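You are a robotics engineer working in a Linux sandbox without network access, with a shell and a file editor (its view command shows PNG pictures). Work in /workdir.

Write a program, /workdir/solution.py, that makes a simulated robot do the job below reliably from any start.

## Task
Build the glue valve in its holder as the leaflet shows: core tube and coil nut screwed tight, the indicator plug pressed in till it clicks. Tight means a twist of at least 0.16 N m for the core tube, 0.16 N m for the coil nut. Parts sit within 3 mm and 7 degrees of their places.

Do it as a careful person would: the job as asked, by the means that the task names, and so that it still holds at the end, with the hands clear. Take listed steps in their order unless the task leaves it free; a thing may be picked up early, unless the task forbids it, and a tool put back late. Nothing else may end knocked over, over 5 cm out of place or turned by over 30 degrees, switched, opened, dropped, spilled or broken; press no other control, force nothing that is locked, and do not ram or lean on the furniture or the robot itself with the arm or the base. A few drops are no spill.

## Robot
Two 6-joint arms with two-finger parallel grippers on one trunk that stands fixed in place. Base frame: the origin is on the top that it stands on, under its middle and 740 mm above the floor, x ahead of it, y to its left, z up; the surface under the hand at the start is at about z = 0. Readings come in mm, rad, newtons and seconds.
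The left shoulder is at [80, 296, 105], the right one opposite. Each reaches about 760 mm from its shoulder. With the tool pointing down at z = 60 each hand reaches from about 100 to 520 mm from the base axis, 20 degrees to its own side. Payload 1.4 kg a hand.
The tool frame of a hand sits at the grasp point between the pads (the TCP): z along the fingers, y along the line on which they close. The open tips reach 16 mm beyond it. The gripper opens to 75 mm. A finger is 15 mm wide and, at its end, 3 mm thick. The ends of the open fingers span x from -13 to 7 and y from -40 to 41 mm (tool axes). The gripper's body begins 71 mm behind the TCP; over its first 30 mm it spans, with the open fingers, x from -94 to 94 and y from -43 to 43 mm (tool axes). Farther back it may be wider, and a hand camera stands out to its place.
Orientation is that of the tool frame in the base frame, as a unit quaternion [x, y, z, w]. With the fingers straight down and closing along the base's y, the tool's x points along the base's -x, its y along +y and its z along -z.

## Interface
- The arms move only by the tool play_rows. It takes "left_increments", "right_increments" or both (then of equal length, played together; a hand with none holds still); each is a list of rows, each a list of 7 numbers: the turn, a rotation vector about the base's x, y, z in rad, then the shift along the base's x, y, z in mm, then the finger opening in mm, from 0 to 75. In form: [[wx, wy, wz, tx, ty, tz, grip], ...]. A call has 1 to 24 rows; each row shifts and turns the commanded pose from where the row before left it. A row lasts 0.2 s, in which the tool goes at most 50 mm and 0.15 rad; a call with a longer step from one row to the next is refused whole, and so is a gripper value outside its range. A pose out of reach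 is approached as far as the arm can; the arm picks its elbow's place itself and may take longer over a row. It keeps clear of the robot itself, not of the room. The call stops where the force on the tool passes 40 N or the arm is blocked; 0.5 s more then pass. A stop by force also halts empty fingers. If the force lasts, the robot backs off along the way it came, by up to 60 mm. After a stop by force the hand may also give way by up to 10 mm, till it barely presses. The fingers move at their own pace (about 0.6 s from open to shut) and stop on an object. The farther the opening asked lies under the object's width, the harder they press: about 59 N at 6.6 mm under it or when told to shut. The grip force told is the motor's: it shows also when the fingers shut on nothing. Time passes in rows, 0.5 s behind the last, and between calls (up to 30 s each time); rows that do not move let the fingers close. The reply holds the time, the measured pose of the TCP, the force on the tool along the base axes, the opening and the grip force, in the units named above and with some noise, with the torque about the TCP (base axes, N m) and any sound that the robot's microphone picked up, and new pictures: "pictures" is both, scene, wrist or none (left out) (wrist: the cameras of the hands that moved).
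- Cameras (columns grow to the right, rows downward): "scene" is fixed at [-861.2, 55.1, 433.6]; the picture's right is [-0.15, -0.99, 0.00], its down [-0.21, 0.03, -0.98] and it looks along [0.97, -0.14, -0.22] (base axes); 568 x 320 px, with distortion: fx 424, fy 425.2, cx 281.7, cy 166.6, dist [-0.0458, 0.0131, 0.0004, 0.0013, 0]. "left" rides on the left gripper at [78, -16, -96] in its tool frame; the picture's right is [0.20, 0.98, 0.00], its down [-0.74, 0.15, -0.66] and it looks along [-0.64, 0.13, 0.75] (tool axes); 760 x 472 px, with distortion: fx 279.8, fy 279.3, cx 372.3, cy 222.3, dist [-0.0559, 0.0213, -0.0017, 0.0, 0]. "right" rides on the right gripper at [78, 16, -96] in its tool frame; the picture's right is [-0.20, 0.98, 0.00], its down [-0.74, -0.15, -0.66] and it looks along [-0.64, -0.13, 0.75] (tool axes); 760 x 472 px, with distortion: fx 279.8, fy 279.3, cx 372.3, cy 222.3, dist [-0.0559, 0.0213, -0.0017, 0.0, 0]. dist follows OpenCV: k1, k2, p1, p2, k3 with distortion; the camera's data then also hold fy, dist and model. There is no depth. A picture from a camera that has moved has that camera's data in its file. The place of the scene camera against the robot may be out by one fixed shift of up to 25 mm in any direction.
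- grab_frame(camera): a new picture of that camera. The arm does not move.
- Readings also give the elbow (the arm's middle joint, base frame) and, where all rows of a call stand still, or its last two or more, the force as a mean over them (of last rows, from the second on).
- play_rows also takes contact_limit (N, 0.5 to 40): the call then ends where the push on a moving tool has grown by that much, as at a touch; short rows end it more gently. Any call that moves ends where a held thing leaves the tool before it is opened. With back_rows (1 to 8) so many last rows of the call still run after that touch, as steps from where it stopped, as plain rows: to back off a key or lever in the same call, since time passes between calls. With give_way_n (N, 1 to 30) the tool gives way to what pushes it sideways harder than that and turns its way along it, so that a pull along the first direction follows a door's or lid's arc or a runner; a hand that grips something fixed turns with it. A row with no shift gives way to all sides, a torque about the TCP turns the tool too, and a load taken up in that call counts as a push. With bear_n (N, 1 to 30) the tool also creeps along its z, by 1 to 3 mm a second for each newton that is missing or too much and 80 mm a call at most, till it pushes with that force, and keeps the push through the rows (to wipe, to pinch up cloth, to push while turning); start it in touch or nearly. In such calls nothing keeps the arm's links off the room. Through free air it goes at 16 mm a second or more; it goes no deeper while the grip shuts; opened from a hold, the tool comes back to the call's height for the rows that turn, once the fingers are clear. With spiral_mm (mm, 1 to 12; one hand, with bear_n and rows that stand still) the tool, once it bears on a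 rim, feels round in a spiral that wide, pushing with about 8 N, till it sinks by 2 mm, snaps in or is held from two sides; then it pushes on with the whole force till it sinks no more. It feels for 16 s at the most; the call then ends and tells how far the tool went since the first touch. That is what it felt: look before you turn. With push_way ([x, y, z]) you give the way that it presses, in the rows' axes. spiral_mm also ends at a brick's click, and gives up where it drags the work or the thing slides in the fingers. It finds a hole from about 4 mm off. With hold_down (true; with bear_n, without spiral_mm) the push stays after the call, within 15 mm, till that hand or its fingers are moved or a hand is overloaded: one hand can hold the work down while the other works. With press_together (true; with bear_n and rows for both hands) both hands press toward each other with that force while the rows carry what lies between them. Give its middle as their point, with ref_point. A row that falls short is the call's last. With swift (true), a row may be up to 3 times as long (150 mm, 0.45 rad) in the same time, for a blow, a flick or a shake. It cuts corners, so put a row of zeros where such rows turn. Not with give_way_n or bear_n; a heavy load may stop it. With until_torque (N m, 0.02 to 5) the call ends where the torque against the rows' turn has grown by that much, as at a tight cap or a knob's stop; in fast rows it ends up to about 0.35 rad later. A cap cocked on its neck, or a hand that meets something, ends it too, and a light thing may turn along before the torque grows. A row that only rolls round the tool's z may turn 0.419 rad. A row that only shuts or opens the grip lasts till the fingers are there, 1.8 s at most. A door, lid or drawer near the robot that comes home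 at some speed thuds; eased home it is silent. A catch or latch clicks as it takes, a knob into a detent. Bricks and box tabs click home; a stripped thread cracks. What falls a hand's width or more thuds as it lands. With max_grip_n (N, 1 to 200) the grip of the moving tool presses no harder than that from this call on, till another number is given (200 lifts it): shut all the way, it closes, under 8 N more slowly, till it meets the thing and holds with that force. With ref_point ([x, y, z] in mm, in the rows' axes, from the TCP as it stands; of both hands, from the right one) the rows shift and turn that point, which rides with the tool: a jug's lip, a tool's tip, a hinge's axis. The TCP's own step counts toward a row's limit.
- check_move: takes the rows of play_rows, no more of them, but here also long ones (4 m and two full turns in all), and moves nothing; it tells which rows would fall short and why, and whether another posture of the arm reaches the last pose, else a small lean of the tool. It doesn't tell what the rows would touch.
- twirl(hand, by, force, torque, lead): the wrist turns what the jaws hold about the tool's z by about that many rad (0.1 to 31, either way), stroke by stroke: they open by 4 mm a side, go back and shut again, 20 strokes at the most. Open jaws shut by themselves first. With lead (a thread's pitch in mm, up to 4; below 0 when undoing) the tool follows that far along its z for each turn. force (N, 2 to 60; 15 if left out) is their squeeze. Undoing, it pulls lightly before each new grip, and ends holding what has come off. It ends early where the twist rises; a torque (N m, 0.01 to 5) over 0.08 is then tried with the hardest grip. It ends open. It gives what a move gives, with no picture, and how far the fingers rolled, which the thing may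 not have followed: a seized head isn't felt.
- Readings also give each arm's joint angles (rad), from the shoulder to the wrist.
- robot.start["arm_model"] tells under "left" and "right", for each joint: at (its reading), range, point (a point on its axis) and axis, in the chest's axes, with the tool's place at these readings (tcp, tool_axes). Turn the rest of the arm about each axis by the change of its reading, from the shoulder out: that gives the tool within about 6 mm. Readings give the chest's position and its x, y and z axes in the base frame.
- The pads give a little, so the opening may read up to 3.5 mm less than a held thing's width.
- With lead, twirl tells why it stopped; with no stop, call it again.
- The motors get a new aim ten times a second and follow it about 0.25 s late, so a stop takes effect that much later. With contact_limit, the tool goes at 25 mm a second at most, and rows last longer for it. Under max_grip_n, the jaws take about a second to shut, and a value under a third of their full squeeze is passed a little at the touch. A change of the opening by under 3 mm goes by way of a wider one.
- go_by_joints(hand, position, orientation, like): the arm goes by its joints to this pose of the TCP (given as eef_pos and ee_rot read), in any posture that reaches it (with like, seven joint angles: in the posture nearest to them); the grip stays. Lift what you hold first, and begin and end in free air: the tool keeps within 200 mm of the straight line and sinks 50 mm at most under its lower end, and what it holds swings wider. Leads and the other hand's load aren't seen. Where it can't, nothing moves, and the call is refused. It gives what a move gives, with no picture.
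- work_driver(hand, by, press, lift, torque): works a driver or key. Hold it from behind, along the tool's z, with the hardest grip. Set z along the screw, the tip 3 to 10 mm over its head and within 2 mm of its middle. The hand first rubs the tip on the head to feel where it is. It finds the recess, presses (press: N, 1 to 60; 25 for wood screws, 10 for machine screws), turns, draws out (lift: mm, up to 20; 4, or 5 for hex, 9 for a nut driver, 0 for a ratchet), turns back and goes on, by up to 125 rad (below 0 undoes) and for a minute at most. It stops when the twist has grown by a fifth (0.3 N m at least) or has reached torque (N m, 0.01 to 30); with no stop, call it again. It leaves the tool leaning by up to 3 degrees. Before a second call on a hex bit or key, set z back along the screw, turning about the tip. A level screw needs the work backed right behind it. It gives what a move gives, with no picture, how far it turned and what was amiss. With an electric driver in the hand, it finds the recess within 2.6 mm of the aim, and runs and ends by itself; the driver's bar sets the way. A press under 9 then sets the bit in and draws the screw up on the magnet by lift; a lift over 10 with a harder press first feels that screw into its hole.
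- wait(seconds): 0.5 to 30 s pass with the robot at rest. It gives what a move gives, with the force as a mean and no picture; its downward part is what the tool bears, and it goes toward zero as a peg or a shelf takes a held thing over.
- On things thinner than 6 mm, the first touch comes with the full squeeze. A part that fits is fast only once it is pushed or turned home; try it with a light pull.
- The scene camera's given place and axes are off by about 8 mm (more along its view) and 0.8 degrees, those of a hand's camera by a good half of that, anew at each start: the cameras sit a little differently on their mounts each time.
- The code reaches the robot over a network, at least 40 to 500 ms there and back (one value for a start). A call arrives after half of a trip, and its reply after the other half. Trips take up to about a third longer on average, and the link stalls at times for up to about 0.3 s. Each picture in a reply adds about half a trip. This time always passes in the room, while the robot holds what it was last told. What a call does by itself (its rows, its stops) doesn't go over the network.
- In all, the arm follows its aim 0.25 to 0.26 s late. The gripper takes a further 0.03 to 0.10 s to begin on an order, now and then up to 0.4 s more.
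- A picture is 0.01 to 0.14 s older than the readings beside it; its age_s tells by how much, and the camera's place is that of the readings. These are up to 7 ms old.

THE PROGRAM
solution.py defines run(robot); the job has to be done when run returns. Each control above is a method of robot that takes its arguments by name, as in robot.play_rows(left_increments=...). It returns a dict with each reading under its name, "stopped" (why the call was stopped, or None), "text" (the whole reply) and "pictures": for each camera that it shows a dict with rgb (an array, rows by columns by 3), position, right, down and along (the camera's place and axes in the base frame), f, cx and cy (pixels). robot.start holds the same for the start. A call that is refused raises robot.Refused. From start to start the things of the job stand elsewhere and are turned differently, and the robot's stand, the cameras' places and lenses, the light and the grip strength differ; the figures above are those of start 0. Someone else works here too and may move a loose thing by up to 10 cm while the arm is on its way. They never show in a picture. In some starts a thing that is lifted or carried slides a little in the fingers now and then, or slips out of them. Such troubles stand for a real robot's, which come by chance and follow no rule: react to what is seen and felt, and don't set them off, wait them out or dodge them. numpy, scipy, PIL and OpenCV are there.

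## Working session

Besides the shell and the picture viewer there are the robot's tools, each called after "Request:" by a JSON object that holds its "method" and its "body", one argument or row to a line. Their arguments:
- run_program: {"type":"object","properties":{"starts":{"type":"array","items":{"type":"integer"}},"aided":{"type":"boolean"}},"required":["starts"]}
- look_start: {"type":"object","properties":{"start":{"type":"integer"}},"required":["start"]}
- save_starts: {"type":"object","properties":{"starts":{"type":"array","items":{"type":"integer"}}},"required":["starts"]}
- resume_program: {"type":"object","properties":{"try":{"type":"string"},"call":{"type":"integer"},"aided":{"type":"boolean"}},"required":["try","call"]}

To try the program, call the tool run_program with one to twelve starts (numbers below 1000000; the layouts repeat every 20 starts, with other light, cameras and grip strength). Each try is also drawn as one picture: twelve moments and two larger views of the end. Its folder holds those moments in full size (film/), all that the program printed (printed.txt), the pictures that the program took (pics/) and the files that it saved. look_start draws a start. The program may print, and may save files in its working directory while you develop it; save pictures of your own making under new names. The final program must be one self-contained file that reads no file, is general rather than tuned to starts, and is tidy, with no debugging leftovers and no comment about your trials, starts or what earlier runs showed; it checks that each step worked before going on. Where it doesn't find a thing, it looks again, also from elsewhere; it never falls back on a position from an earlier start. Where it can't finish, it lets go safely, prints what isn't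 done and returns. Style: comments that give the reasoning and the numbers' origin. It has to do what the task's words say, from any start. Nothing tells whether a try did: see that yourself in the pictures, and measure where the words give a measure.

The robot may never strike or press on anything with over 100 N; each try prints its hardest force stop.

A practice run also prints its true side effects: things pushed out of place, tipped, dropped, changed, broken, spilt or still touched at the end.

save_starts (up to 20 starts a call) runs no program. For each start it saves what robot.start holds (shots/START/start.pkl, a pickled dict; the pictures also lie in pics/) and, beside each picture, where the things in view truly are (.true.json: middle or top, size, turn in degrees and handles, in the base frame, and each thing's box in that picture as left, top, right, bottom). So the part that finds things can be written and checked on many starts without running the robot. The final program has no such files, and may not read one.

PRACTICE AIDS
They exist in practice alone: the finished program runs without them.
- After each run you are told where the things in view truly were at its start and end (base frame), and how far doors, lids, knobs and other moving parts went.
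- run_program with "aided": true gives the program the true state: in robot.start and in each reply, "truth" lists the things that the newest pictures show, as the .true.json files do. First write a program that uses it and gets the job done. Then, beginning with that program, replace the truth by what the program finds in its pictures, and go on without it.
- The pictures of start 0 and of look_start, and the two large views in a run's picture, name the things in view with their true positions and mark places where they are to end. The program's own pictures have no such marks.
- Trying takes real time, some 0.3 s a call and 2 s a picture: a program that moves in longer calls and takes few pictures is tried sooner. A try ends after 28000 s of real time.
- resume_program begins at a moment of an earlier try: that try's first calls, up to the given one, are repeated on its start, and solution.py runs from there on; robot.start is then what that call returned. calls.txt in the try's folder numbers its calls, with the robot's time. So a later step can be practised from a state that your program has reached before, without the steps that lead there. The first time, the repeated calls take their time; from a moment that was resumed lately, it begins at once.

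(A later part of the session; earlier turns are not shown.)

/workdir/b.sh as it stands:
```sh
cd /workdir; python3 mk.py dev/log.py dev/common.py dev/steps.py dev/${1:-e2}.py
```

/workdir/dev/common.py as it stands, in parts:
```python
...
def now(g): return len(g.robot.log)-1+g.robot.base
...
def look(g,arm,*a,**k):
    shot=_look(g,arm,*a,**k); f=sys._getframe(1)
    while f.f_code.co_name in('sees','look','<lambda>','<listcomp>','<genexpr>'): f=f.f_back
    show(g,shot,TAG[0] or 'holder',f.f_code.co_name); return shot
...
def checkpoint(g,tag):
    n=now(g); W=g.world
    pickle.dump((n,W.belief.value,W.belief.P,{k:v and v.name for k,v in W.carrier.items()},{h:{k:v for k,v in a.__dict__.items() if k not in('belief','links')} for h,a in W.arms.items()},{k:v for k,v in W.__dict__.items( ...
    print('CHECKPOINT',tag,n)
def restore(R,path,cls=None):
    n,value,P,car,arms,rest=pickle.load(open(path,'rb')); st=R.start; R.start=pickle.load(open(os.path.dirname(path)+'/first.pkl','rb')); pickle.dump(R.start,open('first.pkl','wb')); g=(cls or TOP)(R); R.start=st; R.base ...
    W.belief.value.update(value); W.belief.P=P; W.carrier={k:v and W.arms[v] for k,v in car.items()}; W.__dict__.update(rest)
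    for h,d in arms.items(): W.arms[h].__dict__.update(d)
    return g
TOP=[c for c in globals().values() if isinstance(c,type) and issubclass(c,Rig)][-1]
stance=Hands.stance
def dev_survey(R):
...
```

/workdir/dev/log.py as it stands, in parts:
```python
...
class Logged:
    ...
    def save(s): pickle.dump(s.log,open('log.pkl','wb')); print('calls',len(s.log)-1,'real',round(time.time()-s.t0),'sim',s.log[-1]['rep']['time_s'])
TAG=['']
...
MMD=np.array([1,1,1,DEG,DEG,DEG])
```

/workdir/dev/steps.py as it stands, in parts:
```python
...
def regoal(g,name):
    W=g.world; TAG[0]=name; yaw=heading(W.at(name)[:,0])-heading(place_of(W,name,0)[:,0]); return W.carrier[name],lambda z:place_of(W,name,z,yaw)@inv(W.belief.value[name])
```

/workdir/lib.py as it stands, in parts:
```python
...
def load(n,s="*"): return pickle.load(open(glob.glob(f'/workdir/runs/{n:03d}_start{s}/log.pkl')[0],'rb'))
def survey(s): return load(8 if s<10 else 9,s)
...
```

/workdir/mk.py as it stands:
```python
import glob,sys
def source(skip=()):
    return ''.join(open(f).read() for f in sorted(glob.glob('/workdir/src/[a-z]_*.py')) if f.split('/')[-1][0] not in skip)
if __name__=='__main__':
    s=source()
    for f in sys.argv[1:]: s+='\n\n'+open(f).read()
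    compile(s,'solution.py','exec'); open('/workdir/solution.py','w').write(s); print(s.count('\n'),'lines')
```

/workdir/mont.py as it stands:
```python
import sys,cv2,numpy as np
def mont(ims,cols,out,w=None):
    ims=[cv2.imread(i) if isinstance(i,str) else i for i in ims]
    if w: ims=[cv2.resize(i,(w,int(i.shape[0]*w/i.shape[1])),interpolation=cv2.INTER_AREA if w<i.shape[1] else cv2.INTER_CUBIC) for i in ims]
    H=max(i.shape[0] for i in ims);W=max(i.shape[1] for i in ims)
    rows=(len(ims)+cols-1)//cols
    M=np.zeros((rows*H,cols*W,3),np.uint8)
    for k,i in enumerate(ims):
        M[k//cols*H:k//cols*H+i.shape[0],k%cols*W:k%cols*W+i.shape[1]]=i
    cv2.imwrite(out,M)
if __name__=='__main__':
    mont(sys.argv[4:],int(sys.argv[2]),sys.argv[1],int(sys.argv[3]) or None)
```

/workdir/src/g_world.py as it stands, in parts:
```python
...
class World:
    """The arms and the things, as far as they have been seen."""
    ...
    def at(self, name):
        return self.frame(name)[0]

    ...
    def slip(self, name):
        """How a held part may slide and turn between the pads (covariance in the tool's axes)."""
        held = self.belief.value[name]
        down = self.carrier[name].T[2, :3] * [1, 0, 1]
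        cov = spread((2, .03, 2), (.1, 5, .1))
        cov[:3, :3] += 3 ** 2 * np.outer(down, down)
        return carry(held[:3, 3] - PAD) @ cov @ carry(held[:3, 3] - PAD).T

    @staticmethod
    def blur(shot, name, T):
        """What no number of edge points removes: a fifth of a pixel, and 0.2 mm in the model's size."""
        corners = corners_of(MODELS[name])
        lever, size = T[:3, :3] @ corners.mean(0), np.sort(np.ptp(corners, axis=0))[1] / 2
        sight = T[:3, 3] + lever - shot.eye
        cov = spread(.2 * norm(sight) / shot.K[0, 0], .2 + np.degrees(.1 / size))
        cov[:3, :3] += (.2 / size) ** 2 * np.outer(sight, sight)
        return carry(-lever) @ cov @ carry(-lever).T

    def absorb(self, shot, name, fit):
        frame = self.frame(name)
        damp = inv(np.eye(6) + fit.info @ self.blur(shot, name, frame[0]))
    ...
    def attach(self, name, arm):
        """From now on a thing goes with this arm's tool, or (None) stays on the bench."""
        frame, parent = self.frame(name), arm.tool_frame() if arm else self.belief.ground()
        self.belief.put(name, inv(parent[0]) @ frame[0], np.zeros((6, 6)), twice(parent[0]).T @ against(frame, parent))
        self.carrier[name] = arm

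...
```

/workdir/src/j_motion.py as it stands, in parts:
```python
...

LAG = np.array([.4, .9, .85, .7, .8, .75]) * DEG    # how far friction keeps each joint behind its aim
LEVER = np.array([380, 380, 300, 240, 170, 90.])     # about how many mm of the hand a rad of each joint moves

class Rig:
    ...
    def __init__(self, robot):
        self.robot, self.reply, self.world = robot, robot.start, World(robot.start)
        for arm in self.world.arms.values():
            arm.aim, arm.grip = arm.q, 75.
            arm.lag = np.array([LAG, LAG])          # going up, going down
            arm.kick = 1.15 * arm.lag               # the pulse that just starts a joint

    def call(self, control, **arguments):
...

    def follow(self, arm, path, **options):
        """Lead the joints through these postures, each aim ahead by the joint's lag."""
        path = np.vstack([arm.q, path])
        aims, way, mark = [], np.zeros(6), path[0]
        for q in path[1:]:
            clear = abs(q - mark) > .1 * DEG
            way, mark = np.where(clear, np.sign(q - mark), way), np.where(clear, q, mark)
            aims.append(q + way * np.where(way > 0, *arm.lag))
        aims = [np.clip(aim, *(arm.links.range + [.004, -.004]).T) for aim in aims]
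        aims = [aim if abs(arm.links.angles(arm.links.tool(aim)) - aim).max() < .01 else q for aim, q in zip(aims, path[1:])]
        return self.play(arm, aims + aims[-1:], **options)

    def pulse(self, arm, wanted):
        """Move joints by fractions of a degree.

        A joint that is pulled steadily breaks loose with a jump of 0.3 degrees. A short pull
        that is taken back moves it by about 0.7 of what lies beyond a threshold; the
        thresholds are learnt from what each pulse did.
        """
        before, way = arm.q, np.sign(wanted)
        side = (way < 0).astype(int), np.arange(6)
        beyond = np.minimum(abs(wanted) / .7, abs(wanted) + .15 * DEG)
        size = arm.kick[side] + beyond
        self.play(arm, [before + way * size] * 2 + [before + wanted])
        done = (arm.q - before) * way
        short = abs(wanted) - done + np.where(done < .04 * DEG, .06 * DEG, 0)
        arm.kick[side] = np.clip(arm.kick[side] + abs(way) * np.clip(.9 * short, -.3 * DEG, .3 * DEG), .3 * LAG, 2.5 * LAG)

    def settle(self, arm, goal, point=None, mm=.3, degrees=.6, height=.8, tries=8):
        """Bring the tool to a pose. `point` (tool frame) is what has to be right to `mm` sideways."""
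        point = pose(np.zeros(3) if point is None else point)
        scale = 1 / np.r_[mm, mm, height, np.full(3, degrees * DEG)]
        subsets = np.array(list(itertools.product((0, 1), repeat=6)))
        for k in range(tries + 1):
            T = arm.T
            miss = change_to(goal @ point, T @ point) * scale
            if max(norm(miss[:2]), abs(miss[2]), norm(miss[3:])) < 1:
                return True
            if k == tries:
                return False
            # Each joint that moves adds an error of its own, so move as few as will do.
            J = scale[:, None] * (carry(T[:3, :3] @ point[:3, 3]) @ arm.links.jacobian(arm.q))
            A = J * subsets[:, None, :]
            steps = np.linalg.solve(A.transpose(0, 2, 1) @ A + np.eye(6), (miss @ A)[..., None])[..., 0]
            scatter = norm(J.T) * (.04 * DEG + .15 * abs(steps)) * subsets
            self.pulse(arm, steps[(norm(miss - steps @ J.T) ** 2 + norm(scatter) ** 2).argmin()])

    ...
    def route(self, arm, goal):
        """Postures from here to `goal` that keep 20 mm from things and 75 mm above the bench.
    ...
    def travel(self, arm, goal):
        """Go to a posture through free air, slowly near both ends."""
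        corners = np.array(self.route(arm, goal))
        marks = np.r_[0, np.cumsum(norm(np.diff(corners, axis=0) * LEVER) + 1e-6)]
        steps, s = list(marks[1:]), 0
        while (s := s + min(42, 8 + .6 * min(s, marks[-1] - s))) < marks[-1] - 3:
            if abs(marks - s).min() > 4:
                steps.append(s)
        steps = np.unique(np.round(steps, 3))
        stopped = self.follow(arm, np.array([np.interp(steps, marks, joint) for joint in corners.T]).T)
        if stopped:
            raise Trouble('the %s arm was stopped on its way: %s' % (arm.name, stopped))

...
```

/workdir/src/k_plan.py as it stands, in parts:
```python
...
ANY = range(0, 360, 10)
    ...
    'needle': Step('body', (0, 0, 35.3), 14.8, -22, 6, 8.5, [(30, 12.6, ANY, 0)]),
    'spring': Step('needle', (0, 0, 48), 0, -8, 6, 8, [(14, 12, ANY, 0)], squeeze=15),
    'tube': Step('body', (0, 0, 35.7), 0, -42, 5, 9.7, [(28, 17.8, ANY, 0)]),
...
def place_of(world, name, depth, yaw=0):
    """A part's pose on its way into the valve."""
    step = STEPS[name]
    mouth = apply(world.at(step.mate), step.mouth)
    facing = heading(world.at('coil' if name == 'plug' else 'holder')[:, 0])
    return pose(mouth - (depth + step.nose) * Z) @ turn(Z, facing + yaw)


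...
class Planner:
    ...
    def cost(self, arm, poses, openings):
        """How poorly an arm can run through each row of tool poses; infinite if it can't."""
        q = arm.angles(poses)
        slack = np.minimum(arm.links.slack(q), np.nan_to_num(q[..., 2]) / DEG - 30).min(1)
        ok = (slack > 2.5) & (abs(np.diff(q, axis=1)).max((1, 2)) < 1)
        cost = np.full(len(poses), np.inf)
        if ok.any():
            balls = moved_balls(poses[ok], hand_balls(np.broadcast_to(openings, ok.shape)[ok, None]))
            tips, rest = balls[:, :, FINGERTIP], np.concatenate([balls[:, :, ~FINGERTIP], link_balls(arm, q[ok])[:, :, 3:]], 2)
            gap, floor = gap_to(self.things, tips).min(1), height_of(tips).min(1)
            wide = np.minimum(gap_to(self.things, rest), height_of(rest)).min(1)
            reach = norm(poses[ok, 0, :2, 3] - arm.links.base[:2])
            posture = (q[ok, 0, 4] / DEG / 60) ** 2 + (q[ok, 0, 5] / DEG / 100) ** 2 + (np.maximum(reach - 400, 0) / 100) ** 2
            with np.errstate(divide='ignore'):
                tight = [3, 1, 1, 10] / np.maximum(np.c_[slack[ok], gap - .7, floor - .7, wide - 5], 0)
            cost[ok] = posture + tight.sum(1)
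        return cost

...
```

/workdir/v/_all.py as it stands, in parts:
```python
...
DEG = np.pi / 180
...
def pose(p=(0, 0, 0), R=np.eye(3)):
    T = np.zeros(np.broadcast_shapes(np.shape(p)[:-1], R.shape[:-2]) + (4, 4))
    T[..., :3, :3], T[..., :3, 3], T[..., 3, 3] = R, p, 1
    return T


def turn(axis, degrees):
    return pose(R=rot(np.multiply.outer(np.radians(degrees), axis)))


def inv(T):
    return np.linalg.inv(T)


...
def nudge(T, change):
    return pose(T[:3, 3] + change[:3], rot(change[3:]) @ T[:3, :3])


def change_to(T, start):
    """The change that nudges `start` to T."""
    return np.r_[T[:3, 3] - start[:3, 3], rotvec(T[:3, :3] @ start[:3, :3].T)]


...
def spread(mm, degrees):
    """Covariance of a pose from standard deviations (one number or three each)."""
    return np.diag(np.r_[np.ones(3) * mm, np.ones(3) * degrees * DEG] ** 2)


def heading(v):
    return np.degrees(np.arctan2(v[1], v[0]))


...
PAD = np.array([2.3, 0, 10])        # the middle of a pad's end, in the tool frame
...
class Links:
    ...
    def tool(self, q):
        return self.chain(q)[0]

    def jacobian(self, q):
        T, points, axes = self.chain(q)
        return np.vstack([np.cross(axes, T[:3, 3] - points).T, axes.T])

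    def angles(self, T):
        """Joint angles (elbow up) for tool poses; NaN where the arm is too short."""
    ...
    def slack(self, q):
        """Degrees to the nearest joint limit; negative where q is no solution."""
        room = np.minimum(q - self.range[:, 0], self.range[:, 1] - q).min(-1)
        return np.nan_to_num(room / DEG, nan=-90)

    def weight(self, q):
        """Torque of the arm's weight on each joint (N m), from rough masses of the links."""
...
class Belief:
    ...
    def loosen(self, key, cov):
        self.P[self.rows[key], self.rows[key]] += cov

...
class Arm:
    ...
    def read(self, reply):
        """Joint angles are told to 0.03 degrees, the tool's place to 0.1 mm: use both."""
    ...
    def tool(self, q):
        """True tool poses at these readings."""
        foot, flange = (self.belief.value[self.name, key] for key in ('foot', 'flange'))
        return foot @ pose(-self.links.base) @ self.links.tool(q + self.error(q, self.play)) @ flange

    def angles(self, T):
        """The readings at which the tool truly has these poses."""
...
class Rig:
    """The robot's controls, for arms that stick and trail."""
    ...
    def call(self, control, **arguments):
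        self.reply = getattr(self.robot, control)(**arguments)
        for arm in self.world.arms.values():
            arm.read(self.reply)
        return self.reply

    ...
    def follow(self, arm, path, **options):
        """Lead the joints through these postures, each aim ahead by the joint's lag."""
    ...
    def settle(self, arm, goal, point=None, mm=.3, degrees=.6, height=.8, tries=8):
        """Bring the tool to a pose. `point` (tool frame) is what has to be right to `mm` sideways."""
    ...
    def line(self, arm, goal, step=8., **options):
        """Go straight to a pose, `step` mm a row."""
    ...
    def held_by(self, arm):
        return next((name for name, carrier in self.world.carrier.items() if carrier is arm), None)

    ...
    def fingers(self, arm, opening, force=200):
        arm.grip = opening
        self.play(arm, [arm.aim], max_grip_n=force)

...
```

Request:
{"method": "resume_program", "body": {
  "try": "016_start1",
  "call": 249,
  "aided": true
}}

```text
start 1: the program ran to its end; ended at 528 s after 31 calls; force stops 0; side effects: gv tube is still touched; picture: runs/017_start1/film.png
truly, at the start (base frame, mm): valve body middle [300.0, -29.0, 18.0], turned -7.0 degrees; brass nozzle middle [322.0, -193.0, 17.0], turned -150.0 degrees; armature needle middle [388.0, 204.0, 6.0], turned -157.0 degrees; return spring middle [444.0, -7.0, 33.0], turned -88.0 degrees; round coil middle [396.0, -423.0, 18.0], turned -64.0 degrees; core tube middle [267.0, 41.0, 33.0], turned 31.0 degrees; coil nut middle [270.0, -185.0, 8.0], turned -136.0 degrees; indicator plug middle [446.0, -51.0, 39.0], turned -88.0 degrees; leaflet middle [613.0, -111.0, 133.0], turned -93.0 degrees; shim carton middle [680.0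, 250.0, 26.0], turned -90.0 degrees; valve parts block middle [443.0, 15.0, 15.0], turned -88.0 degrees
truly, at the end (base frame, mm): valve body middle [375.0, -177.0, 44.0], turned -91.0 degrees; round coil middle [396.0, -423.0, 18.0], turned -64.0 degrees; core tube middle [375.0, -170.0, 87.0], turned -105.0 degrees; coil nut middle [270.0, -185.0, 8.0], turned -136.0 degrees; indicator plug middle [446.0, -51.0, 39.0], turned -88.0 degrees; valve parts block middle [443.0, 15.0, 15.0], turned -88.0 degrees; leaflet middle [613.0, -111.0, 133.0], turned -93.0 degrees
21] foot 88 tilt 1 yaw -16
   ENTER depth -14.1 lag [-0.06  0.72  0.03 -0.07 -0.08 -0.01] [-0.8, -0.9, -0.4]
257  xy [-1.11 -0.14] depth -14.1 tilt 2.2 yaw -16 roll 8 lag [-0.1  0.7  0.  -0.1 -0.1 -0. ] [-0.8, -0.9, -0.4] [0.0, 0.03, 0.01]
258  xy [-2.15  0.25] depth 0.4 tilt 1.2 yaw -16 roll 8 lag [-0.6 -1.7  0.6 -0.6 -1.1 -0.8] [3.5, 1.7, -0.3] [-0.05, 0.02, -0.02]
   settle True 3
262 r hover tube hol=0.69/0.6 tub=0.43/0.8 bod=0.61/1.1 | xy [ 0.18 -0.5 ] depth -1.1 sd [0.33 0.18 0.37] z 62.1 tilt 0.9 | true [375, -170, 95] foot 63 tilt 1 yaw -16
   settle True 4
267 r hover tube hol=0.68/0.4 tub=0.42/0.4 bod=0.57/0.9 | xy [-0.18  0.12] depth -2.7 sd [0.31 0.18 0.36] z 63.7 tilt 1.1 | true [375, -170, 97] foot 64 tilt 1 yaw -16
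   ENTER depth 6.4 lag [-0.04  1.2   0.01  0.05  0.08 -0.11] [-0.3, -0.9, 2.5]
268  xy [-0.8  0.2] depth 6.4 tilt 1.3 yaw -16 roll 8 lag [-0.   1.2  0.   0.1  0.1 -0.1] [-0.3, -0.9, 2.5] [0.09, 0.02, 0.03]
269 r run tube hol=0.68/0.9 tub=0.34/0.6 bod=0.62/0.8 | xy [-0.36 -0.98] depth 6.5 sd [0.3  0.17 0.35] z 54.5 tilt 1.2 | true [375, -169, 88] foot 55 tilt 1 yaw -16
270 l run tube hol=0.65/1.2 bod=0.51/0.4 tub=0.37/0.2 | xy [-0.37 -0.98] depth 6.4 sd [0.26 0.2  0.27] z 54.6 tilt 1.2 | true [375, -169, 88] foot 55 tilt 1 yaw -16
   ENTER depth 6.6 lag [-0.03  1.93  0.01 -0.    0.02 -0.  ] [1.5, -1.4, 5.0]
271  xy [-1.06  0.59] depth 6.6 tilt 1.2 yaw -16 roll 8 lag [-0.   1.9  0.  -0.   0.  -0. ] [1.5, -1.4, 5.0] [0.11, 0.03, 0.0]
CHECKPOINT tubein 273
274 15 xy [-1.1  -0.02] depth 6.6 tilt 0.5 yaw -30 roll 21 lag [-0.5 -0.5  1.1  0.2  0.3  1. ] [4.4, 0.5, 3.5] [0.06, 0.09, 0.07]
275 30 xy [-0.29 -0.38] depth 7.0 tilt 0.6 yaw -46 roll 36 lag [-0.5 -0.2  0.6  0.8  0.6  1. ] [3.7, 1.3, 3.2] [0.05, 0.06, 0.05]
276 45 xy [-0.07 -0.56] depth 7.2 tilt 0.4 yaw -60 roll 50 lag [-0.5 -0.5  1.   0.5  0.5  1.2] [2.9, 0.5, 3.6] [0.06, 0.02, 0.05]
277 60 xy [-0.01 -0.43] depth 7.3 tilt 0.3 yaw -75 roll 64 lag [-0.5 -0.7  1.3  0.2  0.6  1.3] [2.8, 1.2, 3.2] [0.06, -0.05, 0.09]
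278 75 xy [-0.06 -0.45] depth 7.2 tilt 0.3 yaw -90 roll 79 lag [-0.5 -0.7  1.3  0.2  0.5  1.1] [2.8, 0.0, 3.9] [0.05, 0.02, 0.05]
279 90 xy [-0.27 -0.02] depth 7.4 tilt 0.2 yaw -105 roll 94 lag [-0.4 -0.6  1.1  0.4 -0.7  1.3] [1.9, 1.3, 3.1] [-0.1, 0.08, 0.06]
280 r run tube hol=0.63/0.7 tub=0.41/1.3 bod=0.64/0.4 | xy [-0.36  0.17] depth 7.0 sd [0.17 0.31 0.41] z 54.0 tilt 0.3 | true [375, -170, 87] foot 55 tilt 0 yaw -105
CHECKPOINT turned 280
calls 31 real 74 sim 527.2
```

```bash
cd /workdir; head -c -2300 runs/017_start1/printed.txt
```

```text
   settle True 4
256 r hover tube hol=0.69/0.9 tub=0.43/1.0 bod=0.63/0.4 | xy [-0.13 -0.26] depth -27.1 sd [0.34 0.22 0.37] z 88.1 tilt 0.7 | true [375, -170, 121] foot 88 tilt 1 yaw -16
   ENTER depth -14.1 lag [-0.06  0.72  0.03 -0.07 -0.08 -0.01] [-0.8, -0.9, -0.4]
257  xy [-1.11 -0.14] depth -14.1 tilt 2.2 yaw -16 roll 8 lag [-0.1  0.7  0.  -0.1 -0.1 -0.
```

```bash
cd /workdir; python3 - <<'E'
s=open('/workdir/dev/e2.py').read()
open('/workdir/dev/steps.py','a').write(s[:s.index('def run')])
s=open('/workdir/dev/common.py').read()
s+='''_play=Rig.play
def play(g,arm,aims,**k):
    q,aim=arm.q.copy(),arm.aim.copy(); r=_play(g,arm,aims,**k); g.robot.log[-1]['play']=(arm.name,q,aim,np.array(aims),arm.q.copy(),g.held_by(arm),sys._getframe(1).f_code.co_name); return r
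Rig.play=play
'''
open('/workdir/dev/common.py','w').write(s)
E
cat > dev/e2.py <<'E'
def run(robot):
    R=Logged(robot)
    try:
        g=restore(R,'/workdir/runs/017_start1/ck_turned.pkl'); W=g.world; name='tube'; arm,goal=regoal(g,name)
        g.play(arm,[arm.q]); W.attach(name,None); g.fingers(arm,34); yaw=heading(W.at(name)[:,0])-heading(place_of(W,name,0)[:,0]); G=inv(W.at(name))@arm.T
        g.follow(arm,arm.angles(np.array([place_of(W,name,7,yaw+a)@G for a in range(5,91,5)]))); g.look(arm)
        T=pose(W.at(name)[:3,3]+28*Z)@turn(Z,heading(-arm.T[:,0]))@turn(Y,180)@pose(-10*Z); g.line(arm,T,3); print(g.settle(arm,T)); g.look(arm); checkpoint(g,'vertical')
        for by in (3,6,6):
            r=g.call('twirl',hand=arm.name,by=by,force=20,torque=.2,lead=1.5); print(r['text'][:900]); arm.aim=arm.q; arm.grip=arm.opening; W.belief.loosen(name,spread((.1,.1,1),.1)); g.look(arm); print(change_to(arm.T,T)/MMD)
    except Exception: traceback.print_exc()
    R.save()
E
./b.sh
```

```text
1462 lines
```

Request:
{"method": "resume_program", "body": {
  "try": "017_start1",
  "call": 280,
  "aided": true
}}

```text
start 1: the program ran to its end; ended at 640 s after 19 calls; force stops 0; side effects: gv tube is still touched; picture: runs/018_start1/film.png
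truly, at the start (base frame, mm): valve body middle [300.0, -29.0, 18.0], turned -7.0 degrees; brass nozzle middle [322.0, -193.0, 17.0], turned -150.0 degrees; armature needle middle [388.0, 204.0, 6.0], turned -157.0 degrees; return spring middle [444.0, -7.0, 33.0], turned -88.0 degrees; round coil middle [396.0, -423.0, 18.0], turned -64.0 degrees; core tube middle [267.0, 41.0, 33.0], turned 31.0 degrees; coil nut middle [270.0, -185.0, 8.0], turned -136.0 degrees; indicator plug middle [446.0, -51.0, 39.0], turned -88.0 degrees; leaflet middle [613.0, -111.0, 133.0], turned -93.0 degrees; shim carton middle [680.0, 250.0, 26.0], turned -90.0 degrees; valve parts block middle [443.0, 15.0, 15.0], turned -88.0 degrees
truly, at the end (base frame, mm): valve body middle [375.0, -177.0, 44.0], turned -90.0 degrees; armature needle middle [375.0, -170.0, 62.0], turned 96.0 degrees; return spring middle [376.0, -170.0, 87.0], turned -107.0 degrees; round coil middle [396.0, -423.0, 18.0], turned -64.0 degrees; core tube middle [375.0, -170.0, 86.0], turned 82.0 degrees; coil nut middle [270.0, -185.0, 8.0], turned -136.0 degrees; indicator plug middle [446.0, -51.0, 39.0], turned -88.0 degrees; valve parts block middle [443.0, 15.0, 15.0], turned -88.0 degrees; leaflet middle [613.0, -111.0, 133.0], turned -93.0 degrees
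t angles: [0.314, 0.401, 0.0, 1.48, 1.279, 1.613, 0.911]
right_elbow: [176.9, -262.0, 347.9]
chest position: [-0.1, -0.2, 105.1]
chest axes: [[1.0, 0.0, 0.0], [0.0, 1.0, 0.0], [0.0, 0.0, 1.0]]
fingers rolled: 3.002
strokes: 3
295 r run tube hol=0.58/0.7 bod=0.40/1.0 tub=0.49/1.3 | xy [-0.03  0.16] depth 7.7 sd [0.19 0.19 0.35] z 53.3 tilt 0.2 | true [375, -170, 87] foot 55 tilt 0 yaw 93
[  1.63   3.95  -0.59  -0.97  -0.93 -48.47]
time_s: 609.6
left_eef_pos: [235.5, 330.5, 161.8]
left_ee_rot: [-0.111, 0.994, 0.004, 0.02]
left_force: [0.5, 0.6, 0.2]
left_mean force: [0.41, 0.04, -0.18]
left_moment: [0.0, 0.0, -0.05]
left_opening: 20.4
left_grasp_force: 0.0
left_joint angles: [-0.178, -0.215, 0.0, 1.864, 1.454, 1.576, 0.044]
left_elbow: [24.0, 294.0, 362.9]
right_eef_pos: [376.2, -170.2, 84.3]
right_ee_rot: [0.564, 0.826, -0.016, 0.003]
right_force: [2.7, 0.4, 0.3]
right_mean force: [2.53, 0.28, 0.9]
right_moment: [-0.02, 0.02, 0.03]
right_opening: 28.3
right_grasp_force: 0.0
right_joint angles: [0.272, 0.302, 0.0, 1.635, 1.225, 1.595, 1.473]
right_elbow: [154.8, -273.0, 357.0]
chest position: [-0.1, -0.2, 105.1]
chest axes: [[1.0, 0.0, 0.0], [0.0, 1.0, 0.0], [0.0, 0.0, 1.0]]
fingers rolled: 6.004
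strokes: 5
297 r run tube hol=0.63/0.9 bod=0.65/0.8 tub=0.50/1.3 | xy [-0.03  0.2 ] depth 8.7 sd [0.17 0.2  0.39] z 52.3 tilt 0.2 | true [375, -170, 86] foot 54 tilt 0 yaw 87
[  0.45   0.5   -4.97  -0.32  -0.53 -83.08]
   ! 18 twirl the arm has no room for the strokes |  None
time_s: 637.7
left_eef_pos: [235.4, 330.7, 162.2]
left_ee_rot: [-0.111, 0.994, 0.005, 0.02]
left_force: [0.2, 0.3, 0.5]
left_moment: [-0.01, -0.03, -0.04]
left_opening: 20.4
left_grasp_force: 0.0
left_joint angles: [-0.178, -0.216, 0.0, 1.862, 1.454, 1.578, 0.045]
left_elbow: [24.0, 293.1, 362.9]
right_eef_pos: [377.1, -169.4, 82.1]
right_ee_rot: [0.773, 0.634, -0.004, -0.002]
right_force: [2.9, 0.9, 2.7]
right_moment: [-0.04, 0.06, 0.04]
right_opening: 17.6
right_grasp_force: 17.4
right_joint angles: [0.276, 0.206, 0.0, 1.768, 1.176, 1.569, 2.046]
right_elbow: [131.1, -280.1, 363.1]
chest position: [-0.1, -0.2, 105.1]
chest axes: [[1.0, 0.0, 0.0], [0.0, 1.0, 0.0], [0.0, 0.0, 1.0]]
fingers rolled: 0.052
strokes: 3
stopped: the arm has no room for the strokes
299 r run tube hol=0.67/2.9 bod=0.56/0.9 tub=0.44/1.6 | xy [0.01 0.17] depth 8.5 sd [0.17 0.21 0.43] z 52.5 tilt 0.1 | true [375, -170, 86] foot 53 tilt 0 yaw 82
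[   0.78    2.36   -5.21    1.52    1.04 -115.66]
calls 19 real 108 sim 639.2
```

```bash
cd /workdir; head -c -2300 runs/018_start1/printed.txt
```

```text
284 r run tube hol=0.67/1.0 bod=0.60/0.8 tub=0.54/1.0 | xy [-0.07  0.17] depth 7.1 sd [0.22 0.2  0.24] z 53.9 tilt 0.3 | true [375, -170, 87] foot 55 tilt 0 yaw -105
True
293 r run tube hol=0.64/1.4 tub=0.53/1.1 bod=0.61/0.6 | xy [-0.05  0.14] depth 7.1 sd [0.2  0.17 0.23] z 53.9 tilt 0.3 | true [375, -170, 87] foot 55 tilt 0 yaw -105
CHECKPOINT vertical 293
time_s: 568.2
left_eef_pos: [235.3, 330.3, 161.0]
left_ee_rot: [-0.11, 0.994, 0.004, 0.018]
left_force: [0.0, 0.8, 0.5]
left_mean force: [0.15, 0.04, -0.3]
left_moment: [0.0, -0.01, -0.06]
left_opening: 20.4
left_grasp_force: 0.0
left_joint angles: [-0.176, -0.213, 0.0, 1.866, 1.452, 1.576, 0.044]
left_elbow: [25.0, 294.2, 363.0]
right_eef_pos: [377.6, -167.6, 89.3]
right_ee_rot: [0.294, 0.955, -0.023, 0.004]
right_force: [1.9, 0.6, 0.6]
right_mean force: [2.1, 0.55, 1.34]
right_moment: [-0.02, 0.01, 0.03]
right_opening: 28.6
right_grasp_force: 0.0
right_joint angles: [0.314, 0.401, 0.0, 1.48, 1.279, 1.613, 0.911]
right_elbow: [176.9, -262.0, 347.9]
chest position: [-0.1, -0.2, 105.1]
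chest axes: [[1.0, 0.0, 0.0], [0.0, 1.0, 0.0], [0.0, 0.0, 1.0]]
fingers
```

```bash
cd /workdir
cat > u15.py <<'E'
from lib import *
def moves(n,s,ck=None):
    L=load(n,s); d=glob.glob(f'runs/{n:03d}_start{s}')[0]
    first=pickle.load(open(d+'/first.pkl','rb')) if ck else L[0]['rep']; W=World(first); out=[]
    aim={h:(pickle.load(open(ck,'rb'))[4][h]['aim'] if ck else a.q) for h,a in W.arms.items()}
    for a in W.arms.values(): a.read(L[0]['rep'])
    for e in L[1:]:
        q0={h:a.q.copy() for h,a in W.arms.items()}
        for a in W.arms.values(): a.read(e['rep'])
        if e['call']!='play_rows' or e['rep']['stopped']: break
        for h,a in W.arms.items():
            rows=e['args'].get(h+'_increments')
            if not rows: continue
            T=a.links.tool(aim[h]); P=[aim[h]]
            for r in rows: T=nudge(T,np.roll(r[:6],3)); P.append(a.links.angles(T))
            aim[h]=P[-1]; out.append(dict(n=n,s=s,h=h,q0=q0[h],P=np.array(P),q=a.q.copy(),w=a.links.weight(a.q),F=np.r_[e['rep'][h+'_force'],e['rep'][h+'_moment']],J=a.links.jacobian(a.q),tag=e['tag']))
    return out
if __name__=='__main__':
    M=moves(11,1)+moves(12,1,'runs/011_start1/ck_body.pkl')+moves(13,1,'runs/012_start1/ck_nozzle.pkl')+moves(15,1,'runs/013_start1/ck_hover.pkl')+moves(16,1,'runs/015_start1/ck_needle.pkl')+moves(10,1)+moves(10,4)
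    for s in range(20): M+=moves(8 if s<10 else 9,s)
    pickle.dump(M,open('v/moves.pkl','wb')); print(len(M))
E
python3 u15.py; cat > u16.py <<'E'
from lib import *
M=pickle.load(open('v/moves.pkl','rb'))
im=np.full((900,1800,3),255,np.uint8)
for j in range(6):
    x0,y0=j%3*600,j//3*450; cv2.line(im,(x0,y0+225),(x0+600,y0+225),(0,0,0)); cv2.rectangle(im,(x0,y0),(x0+599,y0+449),(0,0,0))
    for k in(-2,-1,1,2): cv2.line(im,(x0,y0+225-k*100),(x0+600,y0+225-k*100),(220,220,220))
    D=[]
    for m in M:
        P=m['P'][:,j]; d=(m['q'][j]-m['q0'][j])/DEG; lag=(P[-1]-m['q'][j])/DEG
        if len(P)<5 or abs(d)<.5 or abs(P[-1]-P[-2])>1e-4: continue
        st=np.diff(P)[-4:]
        if (st*d<-1e-4).any(): continue
        D.append((m['w'][j] if j in(1,2,3,4) else m['w'][1],lag,m['s']==1 and m['h']=='right',m['s']==1,abs(np.diff(P)[-2])/DEG))
    D=np.array(D); lo,hi=D[:,0].min(),D[:,0].max()
    for w,l,a,b,v in D: cv2.circle(im,(int(x0+20+560*(w-lo)/(hi-lo)),int(y0+225-l*100)),3 if b else 2,(0,0,255) if a else (0,160,0) if b else (255,150,150),-1)
    cv2.putText(im,f'j{j} w {lo:.1f}..{hi:.1f}',(x0+5,y0+20),0,.6,(0,0,0))
cv2.imwrite('v/b.png',im)
E
python3 u16.py
```

```text
Traceback (most recent call last):
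  File "/workdir/u15.py", line 20, in <module>
    for s in range(20): M+=moves(8 if s<10 else 9,s)
                           ~~~~~^^^^^^^^^^^^^^^^^^^^
  File "/workdir/u15.py", line 10, in moves
    if e['call']!='play_rows' or e['rep']['stopped']: break
       ~^^^^^^^^
KeyError: 'call'
Traceback (most recent call last):
  File "/workdir/u16.py", line 2, in <module>
    M=pickle.load(open('v/moves.pkl','rb'))
                  ~~~~^^^^^^^^^^^^^^^^^^^^
FileNotFoundError: [Errno 2] No such file or directory: 'v/moves.pkl'
```

View /workdir/v/b.png

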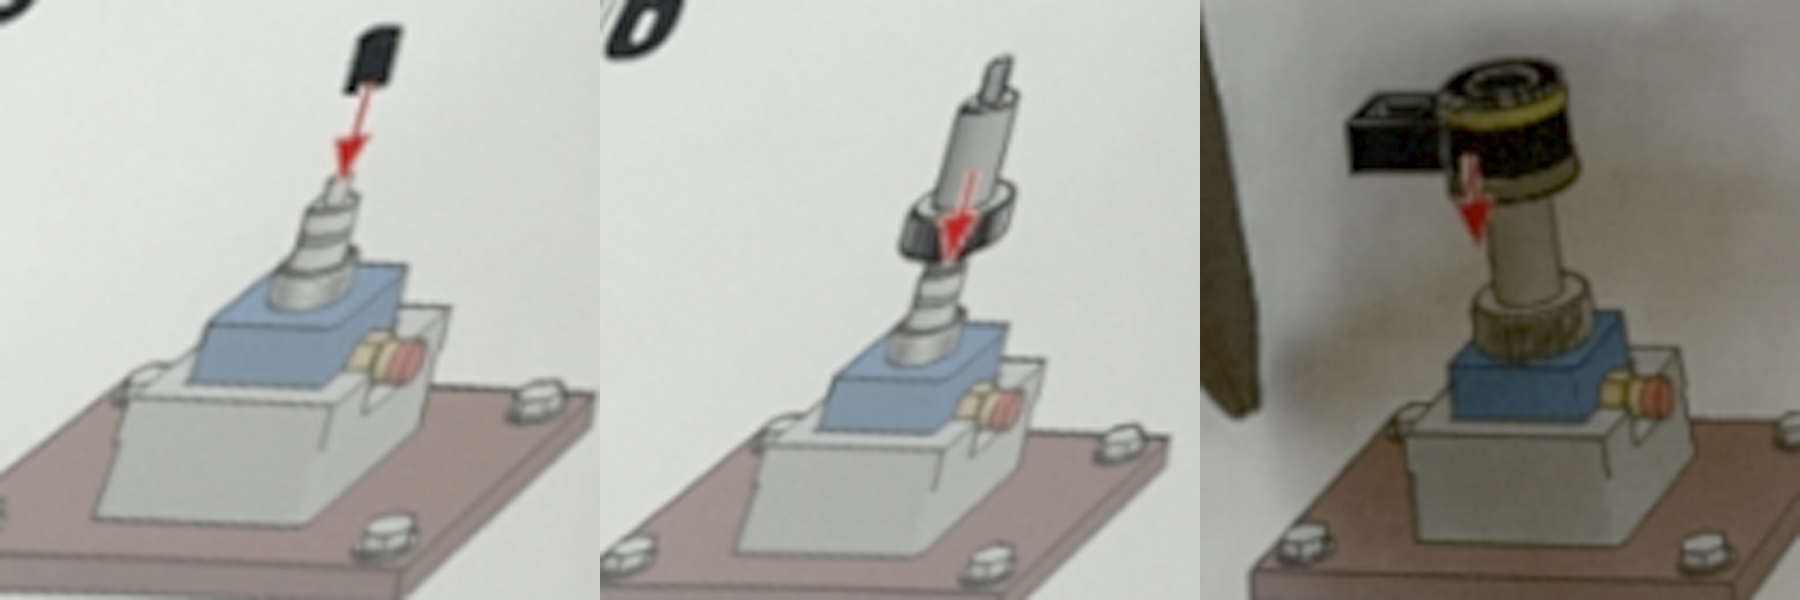

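```bash
cd /workdir; python3 - <<'E'
from lib import *
e=survey(0)[1]; print(e.keys(),{k:str(v)[:80] for k,v in e.items() if k!='rep'})
E
sed -n 1,25p dev/base1.py | cut -c1-220
```

```text
dict_keys(['h', 'cmd', 'tag', 'rep']) {'h': 'left', 'cmd': '(array([250., 300., 160.]), array([[-1.  ,  0.  ,  0.05],\n       [ 0.  ,  1.  , ', 'tag': 'None'}
import cv2, pickle, os, time, sys
DOWN=np.diag([-1.,1,-1])
def Rz(a): return rotv([0,0,np.radians(a)])
def Ry(a): return rotv([0,np.radians(a),0])
def Rx(a): return rotv([np.radians(a),0,0])
np.set_printoptions(suppress=True,precision=2,linewidth=160)
SH={'left':np.array([60.,300]),'right':np.array([60.,-300])}
class X:
    def __init__(s,robot):
        s.r=robot; s.last=robot.start; s.cmd={}; s.grip={}; s.log=[dict(start=True,rep=robot.start)]; s.arm={}; s.t0=time.time()
        for h in('left','right'):
            s.cmd[h]=s.pose(h); s.grip[h]=75.
            s.arm[h]=Arm(robot.start['arm_model'][h],np.array(robot.start['chest position']))
    def pose(s,h):
        return np.array(s.last[h+'_eef_pos'],float),Rot.from_quat(s.last[h+'_ee_rot']).as_matrix()
    def q(s,h): return np.array(s.last[h+'_joint angles'])[J]
    def ok(s,h,p,R,m=.04): return s.arm[h].margin(s.arm[h].ik(np.array(p,float),R))>m
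    def play(s,h,way,pictures=None,hold=0,tag=None,quiet=False,**kw):
        p0,R0=s.cmd[h]; rows=[]
        for p,R in way:
            rows.append([*logr(R@R0.T),*(p-p0),s.grip[h]]); p0,R0=p,R
        rows+=[[0]*6+[s.grip[h]]]*hold
        rows=[[float(x) for x in r] for r in rows]
        while rows:
            a={h+'_increments':rows[:24]}; rows=rows[24:]
```

```bash
cd /workdir; python3 - <<'E'
s=open('u15.py').read()
s=s.replace("    for s in range(20): M+=moves(8 if s<10 else 9,s)\n","""    for s in range(20):
        L=survey(s); W=World(L[0]['rep']); last={h:a.q for h,a in W.arms.items()}
        for e in L[1:]:
            if not e.get('cmd') or e['h'] not in W.arms: continue
            a=W.arms[e['h']]; q0=a.q.copy(); a.read(e['rep']); aim=a.links.angles(pose(*e['cmd']))
            M.append(dict(n=8,s=s,h=a.name,q0=q0,P=np.vstack([np.linspace(last[a.name],aim,6),aim]),q=a.q.copy(),w=a.links.weight(a.q))); last[a.name]=aim
""")
open('u15.py','w').write(s)
E
python3 u15.py && python3 u16.py
```

```text
692
```

View /workdir/v/b.png

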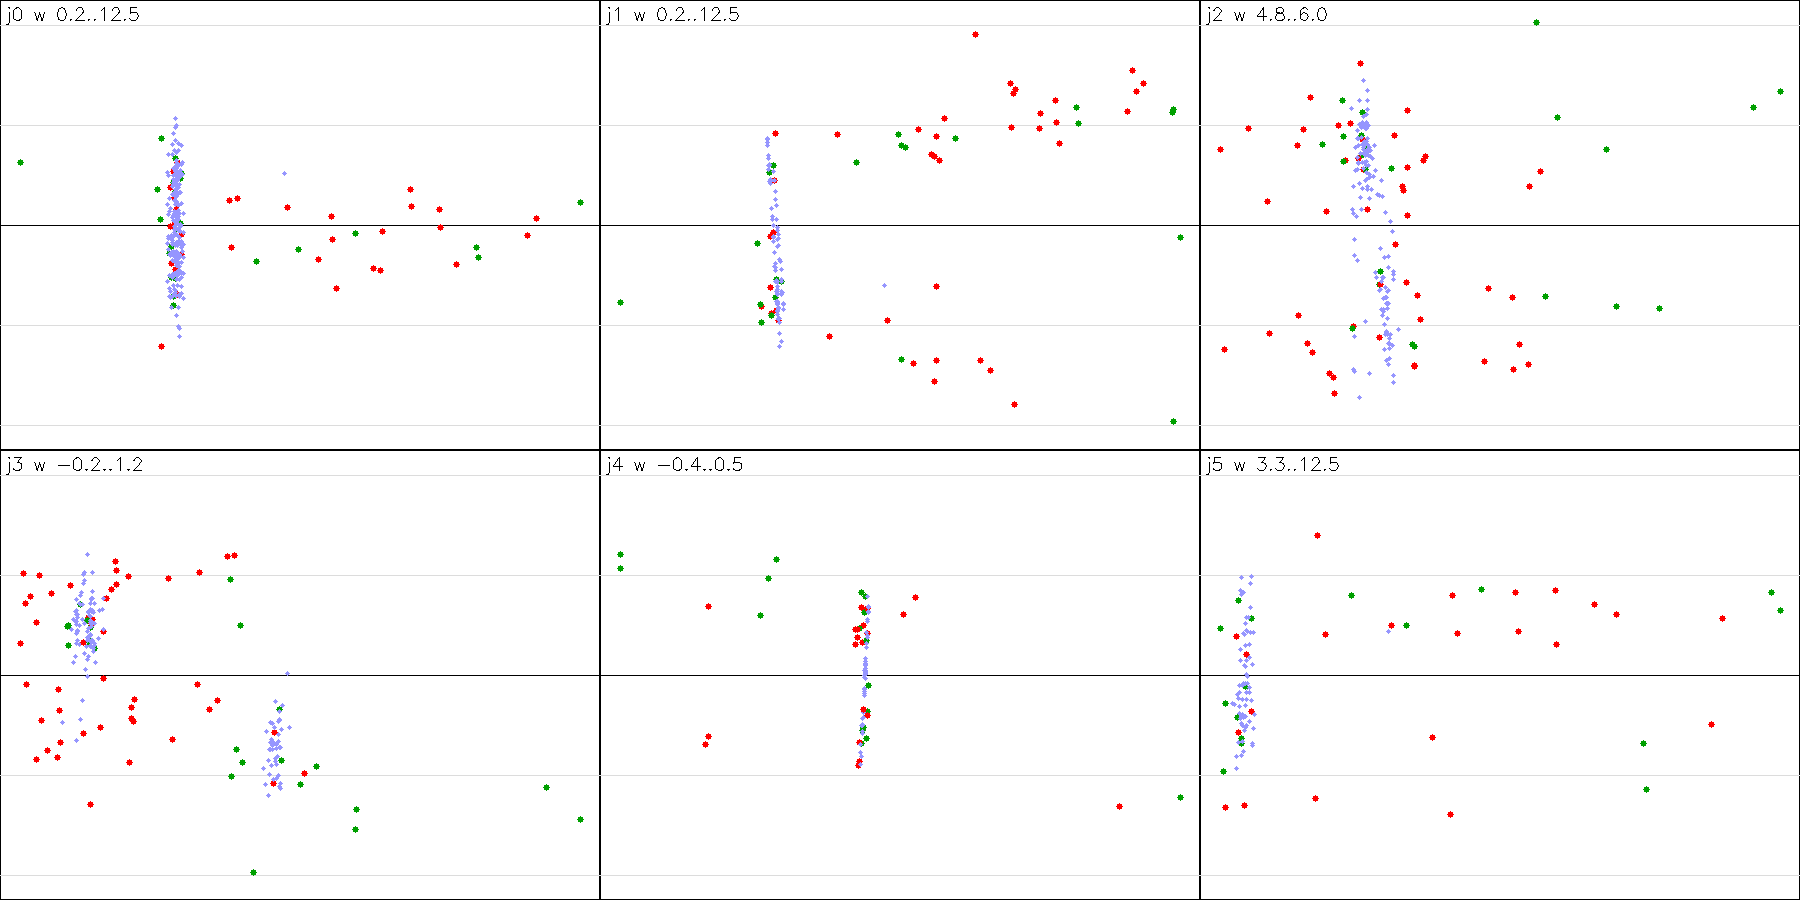

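```bash
cd /workdir; python3 - <<'E'
from lib import *
M=pickle.load(open('v/moves.pkl','rb'))
k=0
for m in M:
    P=m['P']
    if m['n']==16 and len(P)==4 and abs(P[1]-P[2]).max()<1e-6 and abs(P[2]-P[3]).max()>1e-3:
        size,want,done=(P[1]-m['q0'])/DEG,(P[3]-m['q0'])/DEG,(m['q']-m['q0'])/DEG; k+=1
        if k>10 and k<38: print(k,' | '.join(f'{w:5.2f} {s:5.2f} {d:5.2f}' if abs(s)>.05 else f'            {d:5.2f}' for w,s,d in zip(want,size,done)))
E
```

```text
11              0.01 |              0.00 |  0.13  1.23 -0.01 |  0.34  2.23  0.04 |  0.25  1.56  0.07 |             -0.00
12             -0.01 |             -0.05 |  0.14  1.42  0.10 |  0.31  2.19 -0.08 |  0.21  1.67  0.00 |             -0.00
13             -0.01 |              0.01 |  0.22  1.57  0.06 |  0.20  2.03  0.05 |              0.00 |  0.11  0.99  0.23
14              0.01 |              0.01 |  0.15  1.62  0.01 |  0.17  1.99  0.01 |             -0.00 | -0.13 -0.99  0.00
15             -0.04 |             -0.00 |  0.14  1.78  0.01 |  0.17  1.99  0.01 |             -0.00 | -0.13 -1.15 -0.11
16              0.03 |             -0.29 |  0.13  1.95  0.52 |  0.16  1.98 -0.43 |              0.01 | -0.13 -1.16 -0.00
17              0.01 |             -0.17 |  0.14  1.65  0.31 |  0.12  1.93 -0.26 |             -0.00 | -0.08 -1.26  0.00
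18             -0.01 |             -0.20 |  0.14  1.49  0.33 |  0.12  1.93 -0.21 |             -0.05 | -0.07 -1.37 -0.23
19              0.02 |             -0.42 |  0.19  1.40  0.81 |             -0.72 |             -0.01 |  0.08  0.84  0.00
20              0.02 |             -0.06 |  0.12  1.00  0.07 |  0.11  1.91 -0.04 |              0.05 |  0.10  0.99  0.12
21              0.19 |  0.49  1.84  0.71 |             -0.01 |              0.03 |  0.48  2.24  1.22 |             -0.01
22              0.06 | -0.16 -1.91 -0.46 |              0.03 |             -0.01 | -0.80 -2.01 -0.77 |              0.01
23             -0.01 |  0.23  1.33  0.15 |             -0.02 | -0.07 -0.58 -0.25 |              0.01 |  0.33  1.31  0.29
24             -0.01 |              0.01 |  0.21  1.17  0.62 |             -0.02 |              0.00 |  0.06  0.96  0.23
25              0.07 | -0.31 -1.85 -0.37 |              0.01 | -0.38 -0.85 -0.13 |              0.02 | -0.20 -1.41 -0.23
26              0.02 |              0.01 |             -0.00 | -0.27 -0.94 -0.19 |             -0.01 | -0.31 -1.54 -0.57
27             -0.01 |              0.01 |              0.00 | -0.09 -0.75 -0.01 |              0.01 |  0.16  0.95  0.28
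28              0.01 |              0.00 |              0.01 | -0.08 -0.86 -0.39 |             -0.00 | -0.05 -0.93 -0.11
29             -0.00 | -0.25 -1.72 -0.26 |  0.28  0.97  0.23 |              0.04 | -0.15 -1.30 -0.17 |  0.09  0.74  0.11
30              0.04 |  0.05  1.15  0.17 |              0.02 |              0.02 |              0.09 |              0.01
31              0.02 | -0.07 -1.44 -0.15 |              0.05 |             -0.04 |             -0.01 | -0.14 -1.00 -0.11
32              0.01 |              0.01 |              0.01 |             -0.00 |             -0.00 | -0.20 -1.11 -0.11
33              0.03 |              0.00 |              0.00 |              0.00 |              0.02 | -0.18 -1.15 -0.06
34             -0.09 |              0.00 |             -0.01 |             -0.01 |  0.09  1.43  0.59 |             -0.00
35              0.00 |             -0.01 |              0.00 |              0.01 | -0.31 -1.51 -0.40 |  0.26  0.96  0.17
36              0.00 |             -0.00 |              0.00 |              0.01 |             -0.00 |  0.38  1.20  0.40
37              0.02 | -0.05 -1.35 -0.00 |              0.00 |              0.00 | -0.09 -1.12 -0.01 |              0.00
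```

```bash
cd /workdir; python3 - <<'E'
s=open('/workdir/src/j_motion.py').read()
s=s.replace('''LAG = np.array([.4, .9, .85, .7, .8, .75]) * DEG    # how far friction keeps each joint behind its aim
''','''# Friction keeps each joint behind its aim: degrees going up and going down, and degrees more for
# each N m that it carries. Measured at the ends of slow moves.
LAG = np.array([[.3, .4, .85, .75, .8, .7], [.3, .45, 1.15, .55, .8, .9]]) * DEG
LAG_BY_LOAD = np.array([[0, .065, 0, 0, 0, 0], [0, .12, 0, .7, 0, 0]]) * DEG
''')
s=s.replace('''            arm.lag = np.array([LAG, LAG])          # going up, going down
            arm.kick = 1.15 * arm.lag               # the pulse that just starts a joint
''','''            arm.kick = np.zeros((2, 6))             # what a pulse needs beyond the lag to start a joint
''')
s=s.replace('''    def follow(self''','''    @staticmethod
    def lag(arm, q, way):
        return np.where(way > 0, *LAG + LAG_BY_LOAD * abs(arm.links.weight(q)))

    def follow(self''')
s=s.replace("aims.append(q + way * np.where(way > 0, *arm.lag))","aims.append(q + way * self.lag(arm, q, way))")
s=s.replace("size = arm.kick[side] + beyond","size = 1.05 * self.lag(arm, before, way) + arm.kick[side] + beyond")
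s=s.replace("np.clip(arm.kick[side] + abs(way) * np.clip(.9 * short, -.3 * DEG, .3 * DEG), .3 * LAG, 2.5 * LAG)","np.clip(arm.kick[side] + abs(way) * np.clip(.8 * short, -.25 * DEG, .25 * DEG), -.5 * DEG, .7 * DEG)")
s=s.replace("        corners = np.array(self.route(arm, goal))\n","        corners = np.array(self.route(arm, goal))\n        arm.kick *= .6\n")
s=s.replace("height=.8, tries=8)","height=.8, tries=12)")
open('/workdir/src/j_motion.py','w').write(s)
s=open('/workdir/src/k_plan.py').read()
s=s.replace("[(14, 12, ANY, 0)]","[(15.3, 12, ANY, 0)]").replace("tight = [3, 1, 1, 10] / np.maximum(np.c_[slack[ok], gap - .7,","tight = [3, 1.5, 1, 10] / np.maximum(np.c_[slack[ok], gap - 1,")
open('/workdir/src/k_plan.py','w').write(s)
s=open('/workdir/dev/common.py').read()
s=s.replace("    for h,d in arms.items(): W.arms[h].__dict__.update(d)\n","    for h,d in arms.items():\n        if 'lag' in d: d.pop('lag'); d.pop('kick')\n        W.arms[h].__dict__.update(d)\n")
open('/workdir/dev/common.py','w').write(s)
E
cat > dev/e2.py <<'E'
def run(robot):
    R=Logged(robot)
    try:
        g=restore(R,'/workdir/runs/018_start1/ck_vertical.pkl'); W=g.world; name=TAG[0]='tube'; arm=W.arms['right']; d=7.1
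        y0=heading(arm.T[:,0]); tool=lambda y,up=0:pose(place_of(W,name,d)[:3,3]+(28+up)*Z)@turn(Z,y0+y)@turn(Y,180)@pose(-PAD); y=0
        def st(t):
            e=change_to(arm.T,tool(y))/MMD; h=arm.name; F=np.r_[g.reply[h+'_force'],g.reply[h+'_moment']]; tau=arm.links.jacobian(arm.q).T@(F*[.001,.001,.001,1,1,1])
            print(now(g),t,'err',e.round(1),f'roll {arm.q[5]/DEG:.0f} lag',((arm.aim-arm.q)/DEG).round(1),F[:3],F[5],'t5',tau[5].round(2))
        for k in range(4):
            g.fingers(arm,42); g.follow(arm,arm.angles(np.array([tool(a,1) for a in np.linspace(y,100,int((100-y)/7)+1)[1:]]))); y=100; st('back'); g.settle(arm,tool(y),PAD,.7,1.5,1.5); g.fingers(arm,0,12); st('shut')
            for j in range(7):
                d+=1.25*28/360; g.follow(arm,arm.angles(np.array([tool(y-a,-1) for a in (7,14,21,28)]))); y-=28; st(y)
            g.look(arm); checkpoint(g,f'stroke{k}')
    except Exception: traceback.print_exc()
    R.save()
E
./b.sh
```

```text
1475 lines
```

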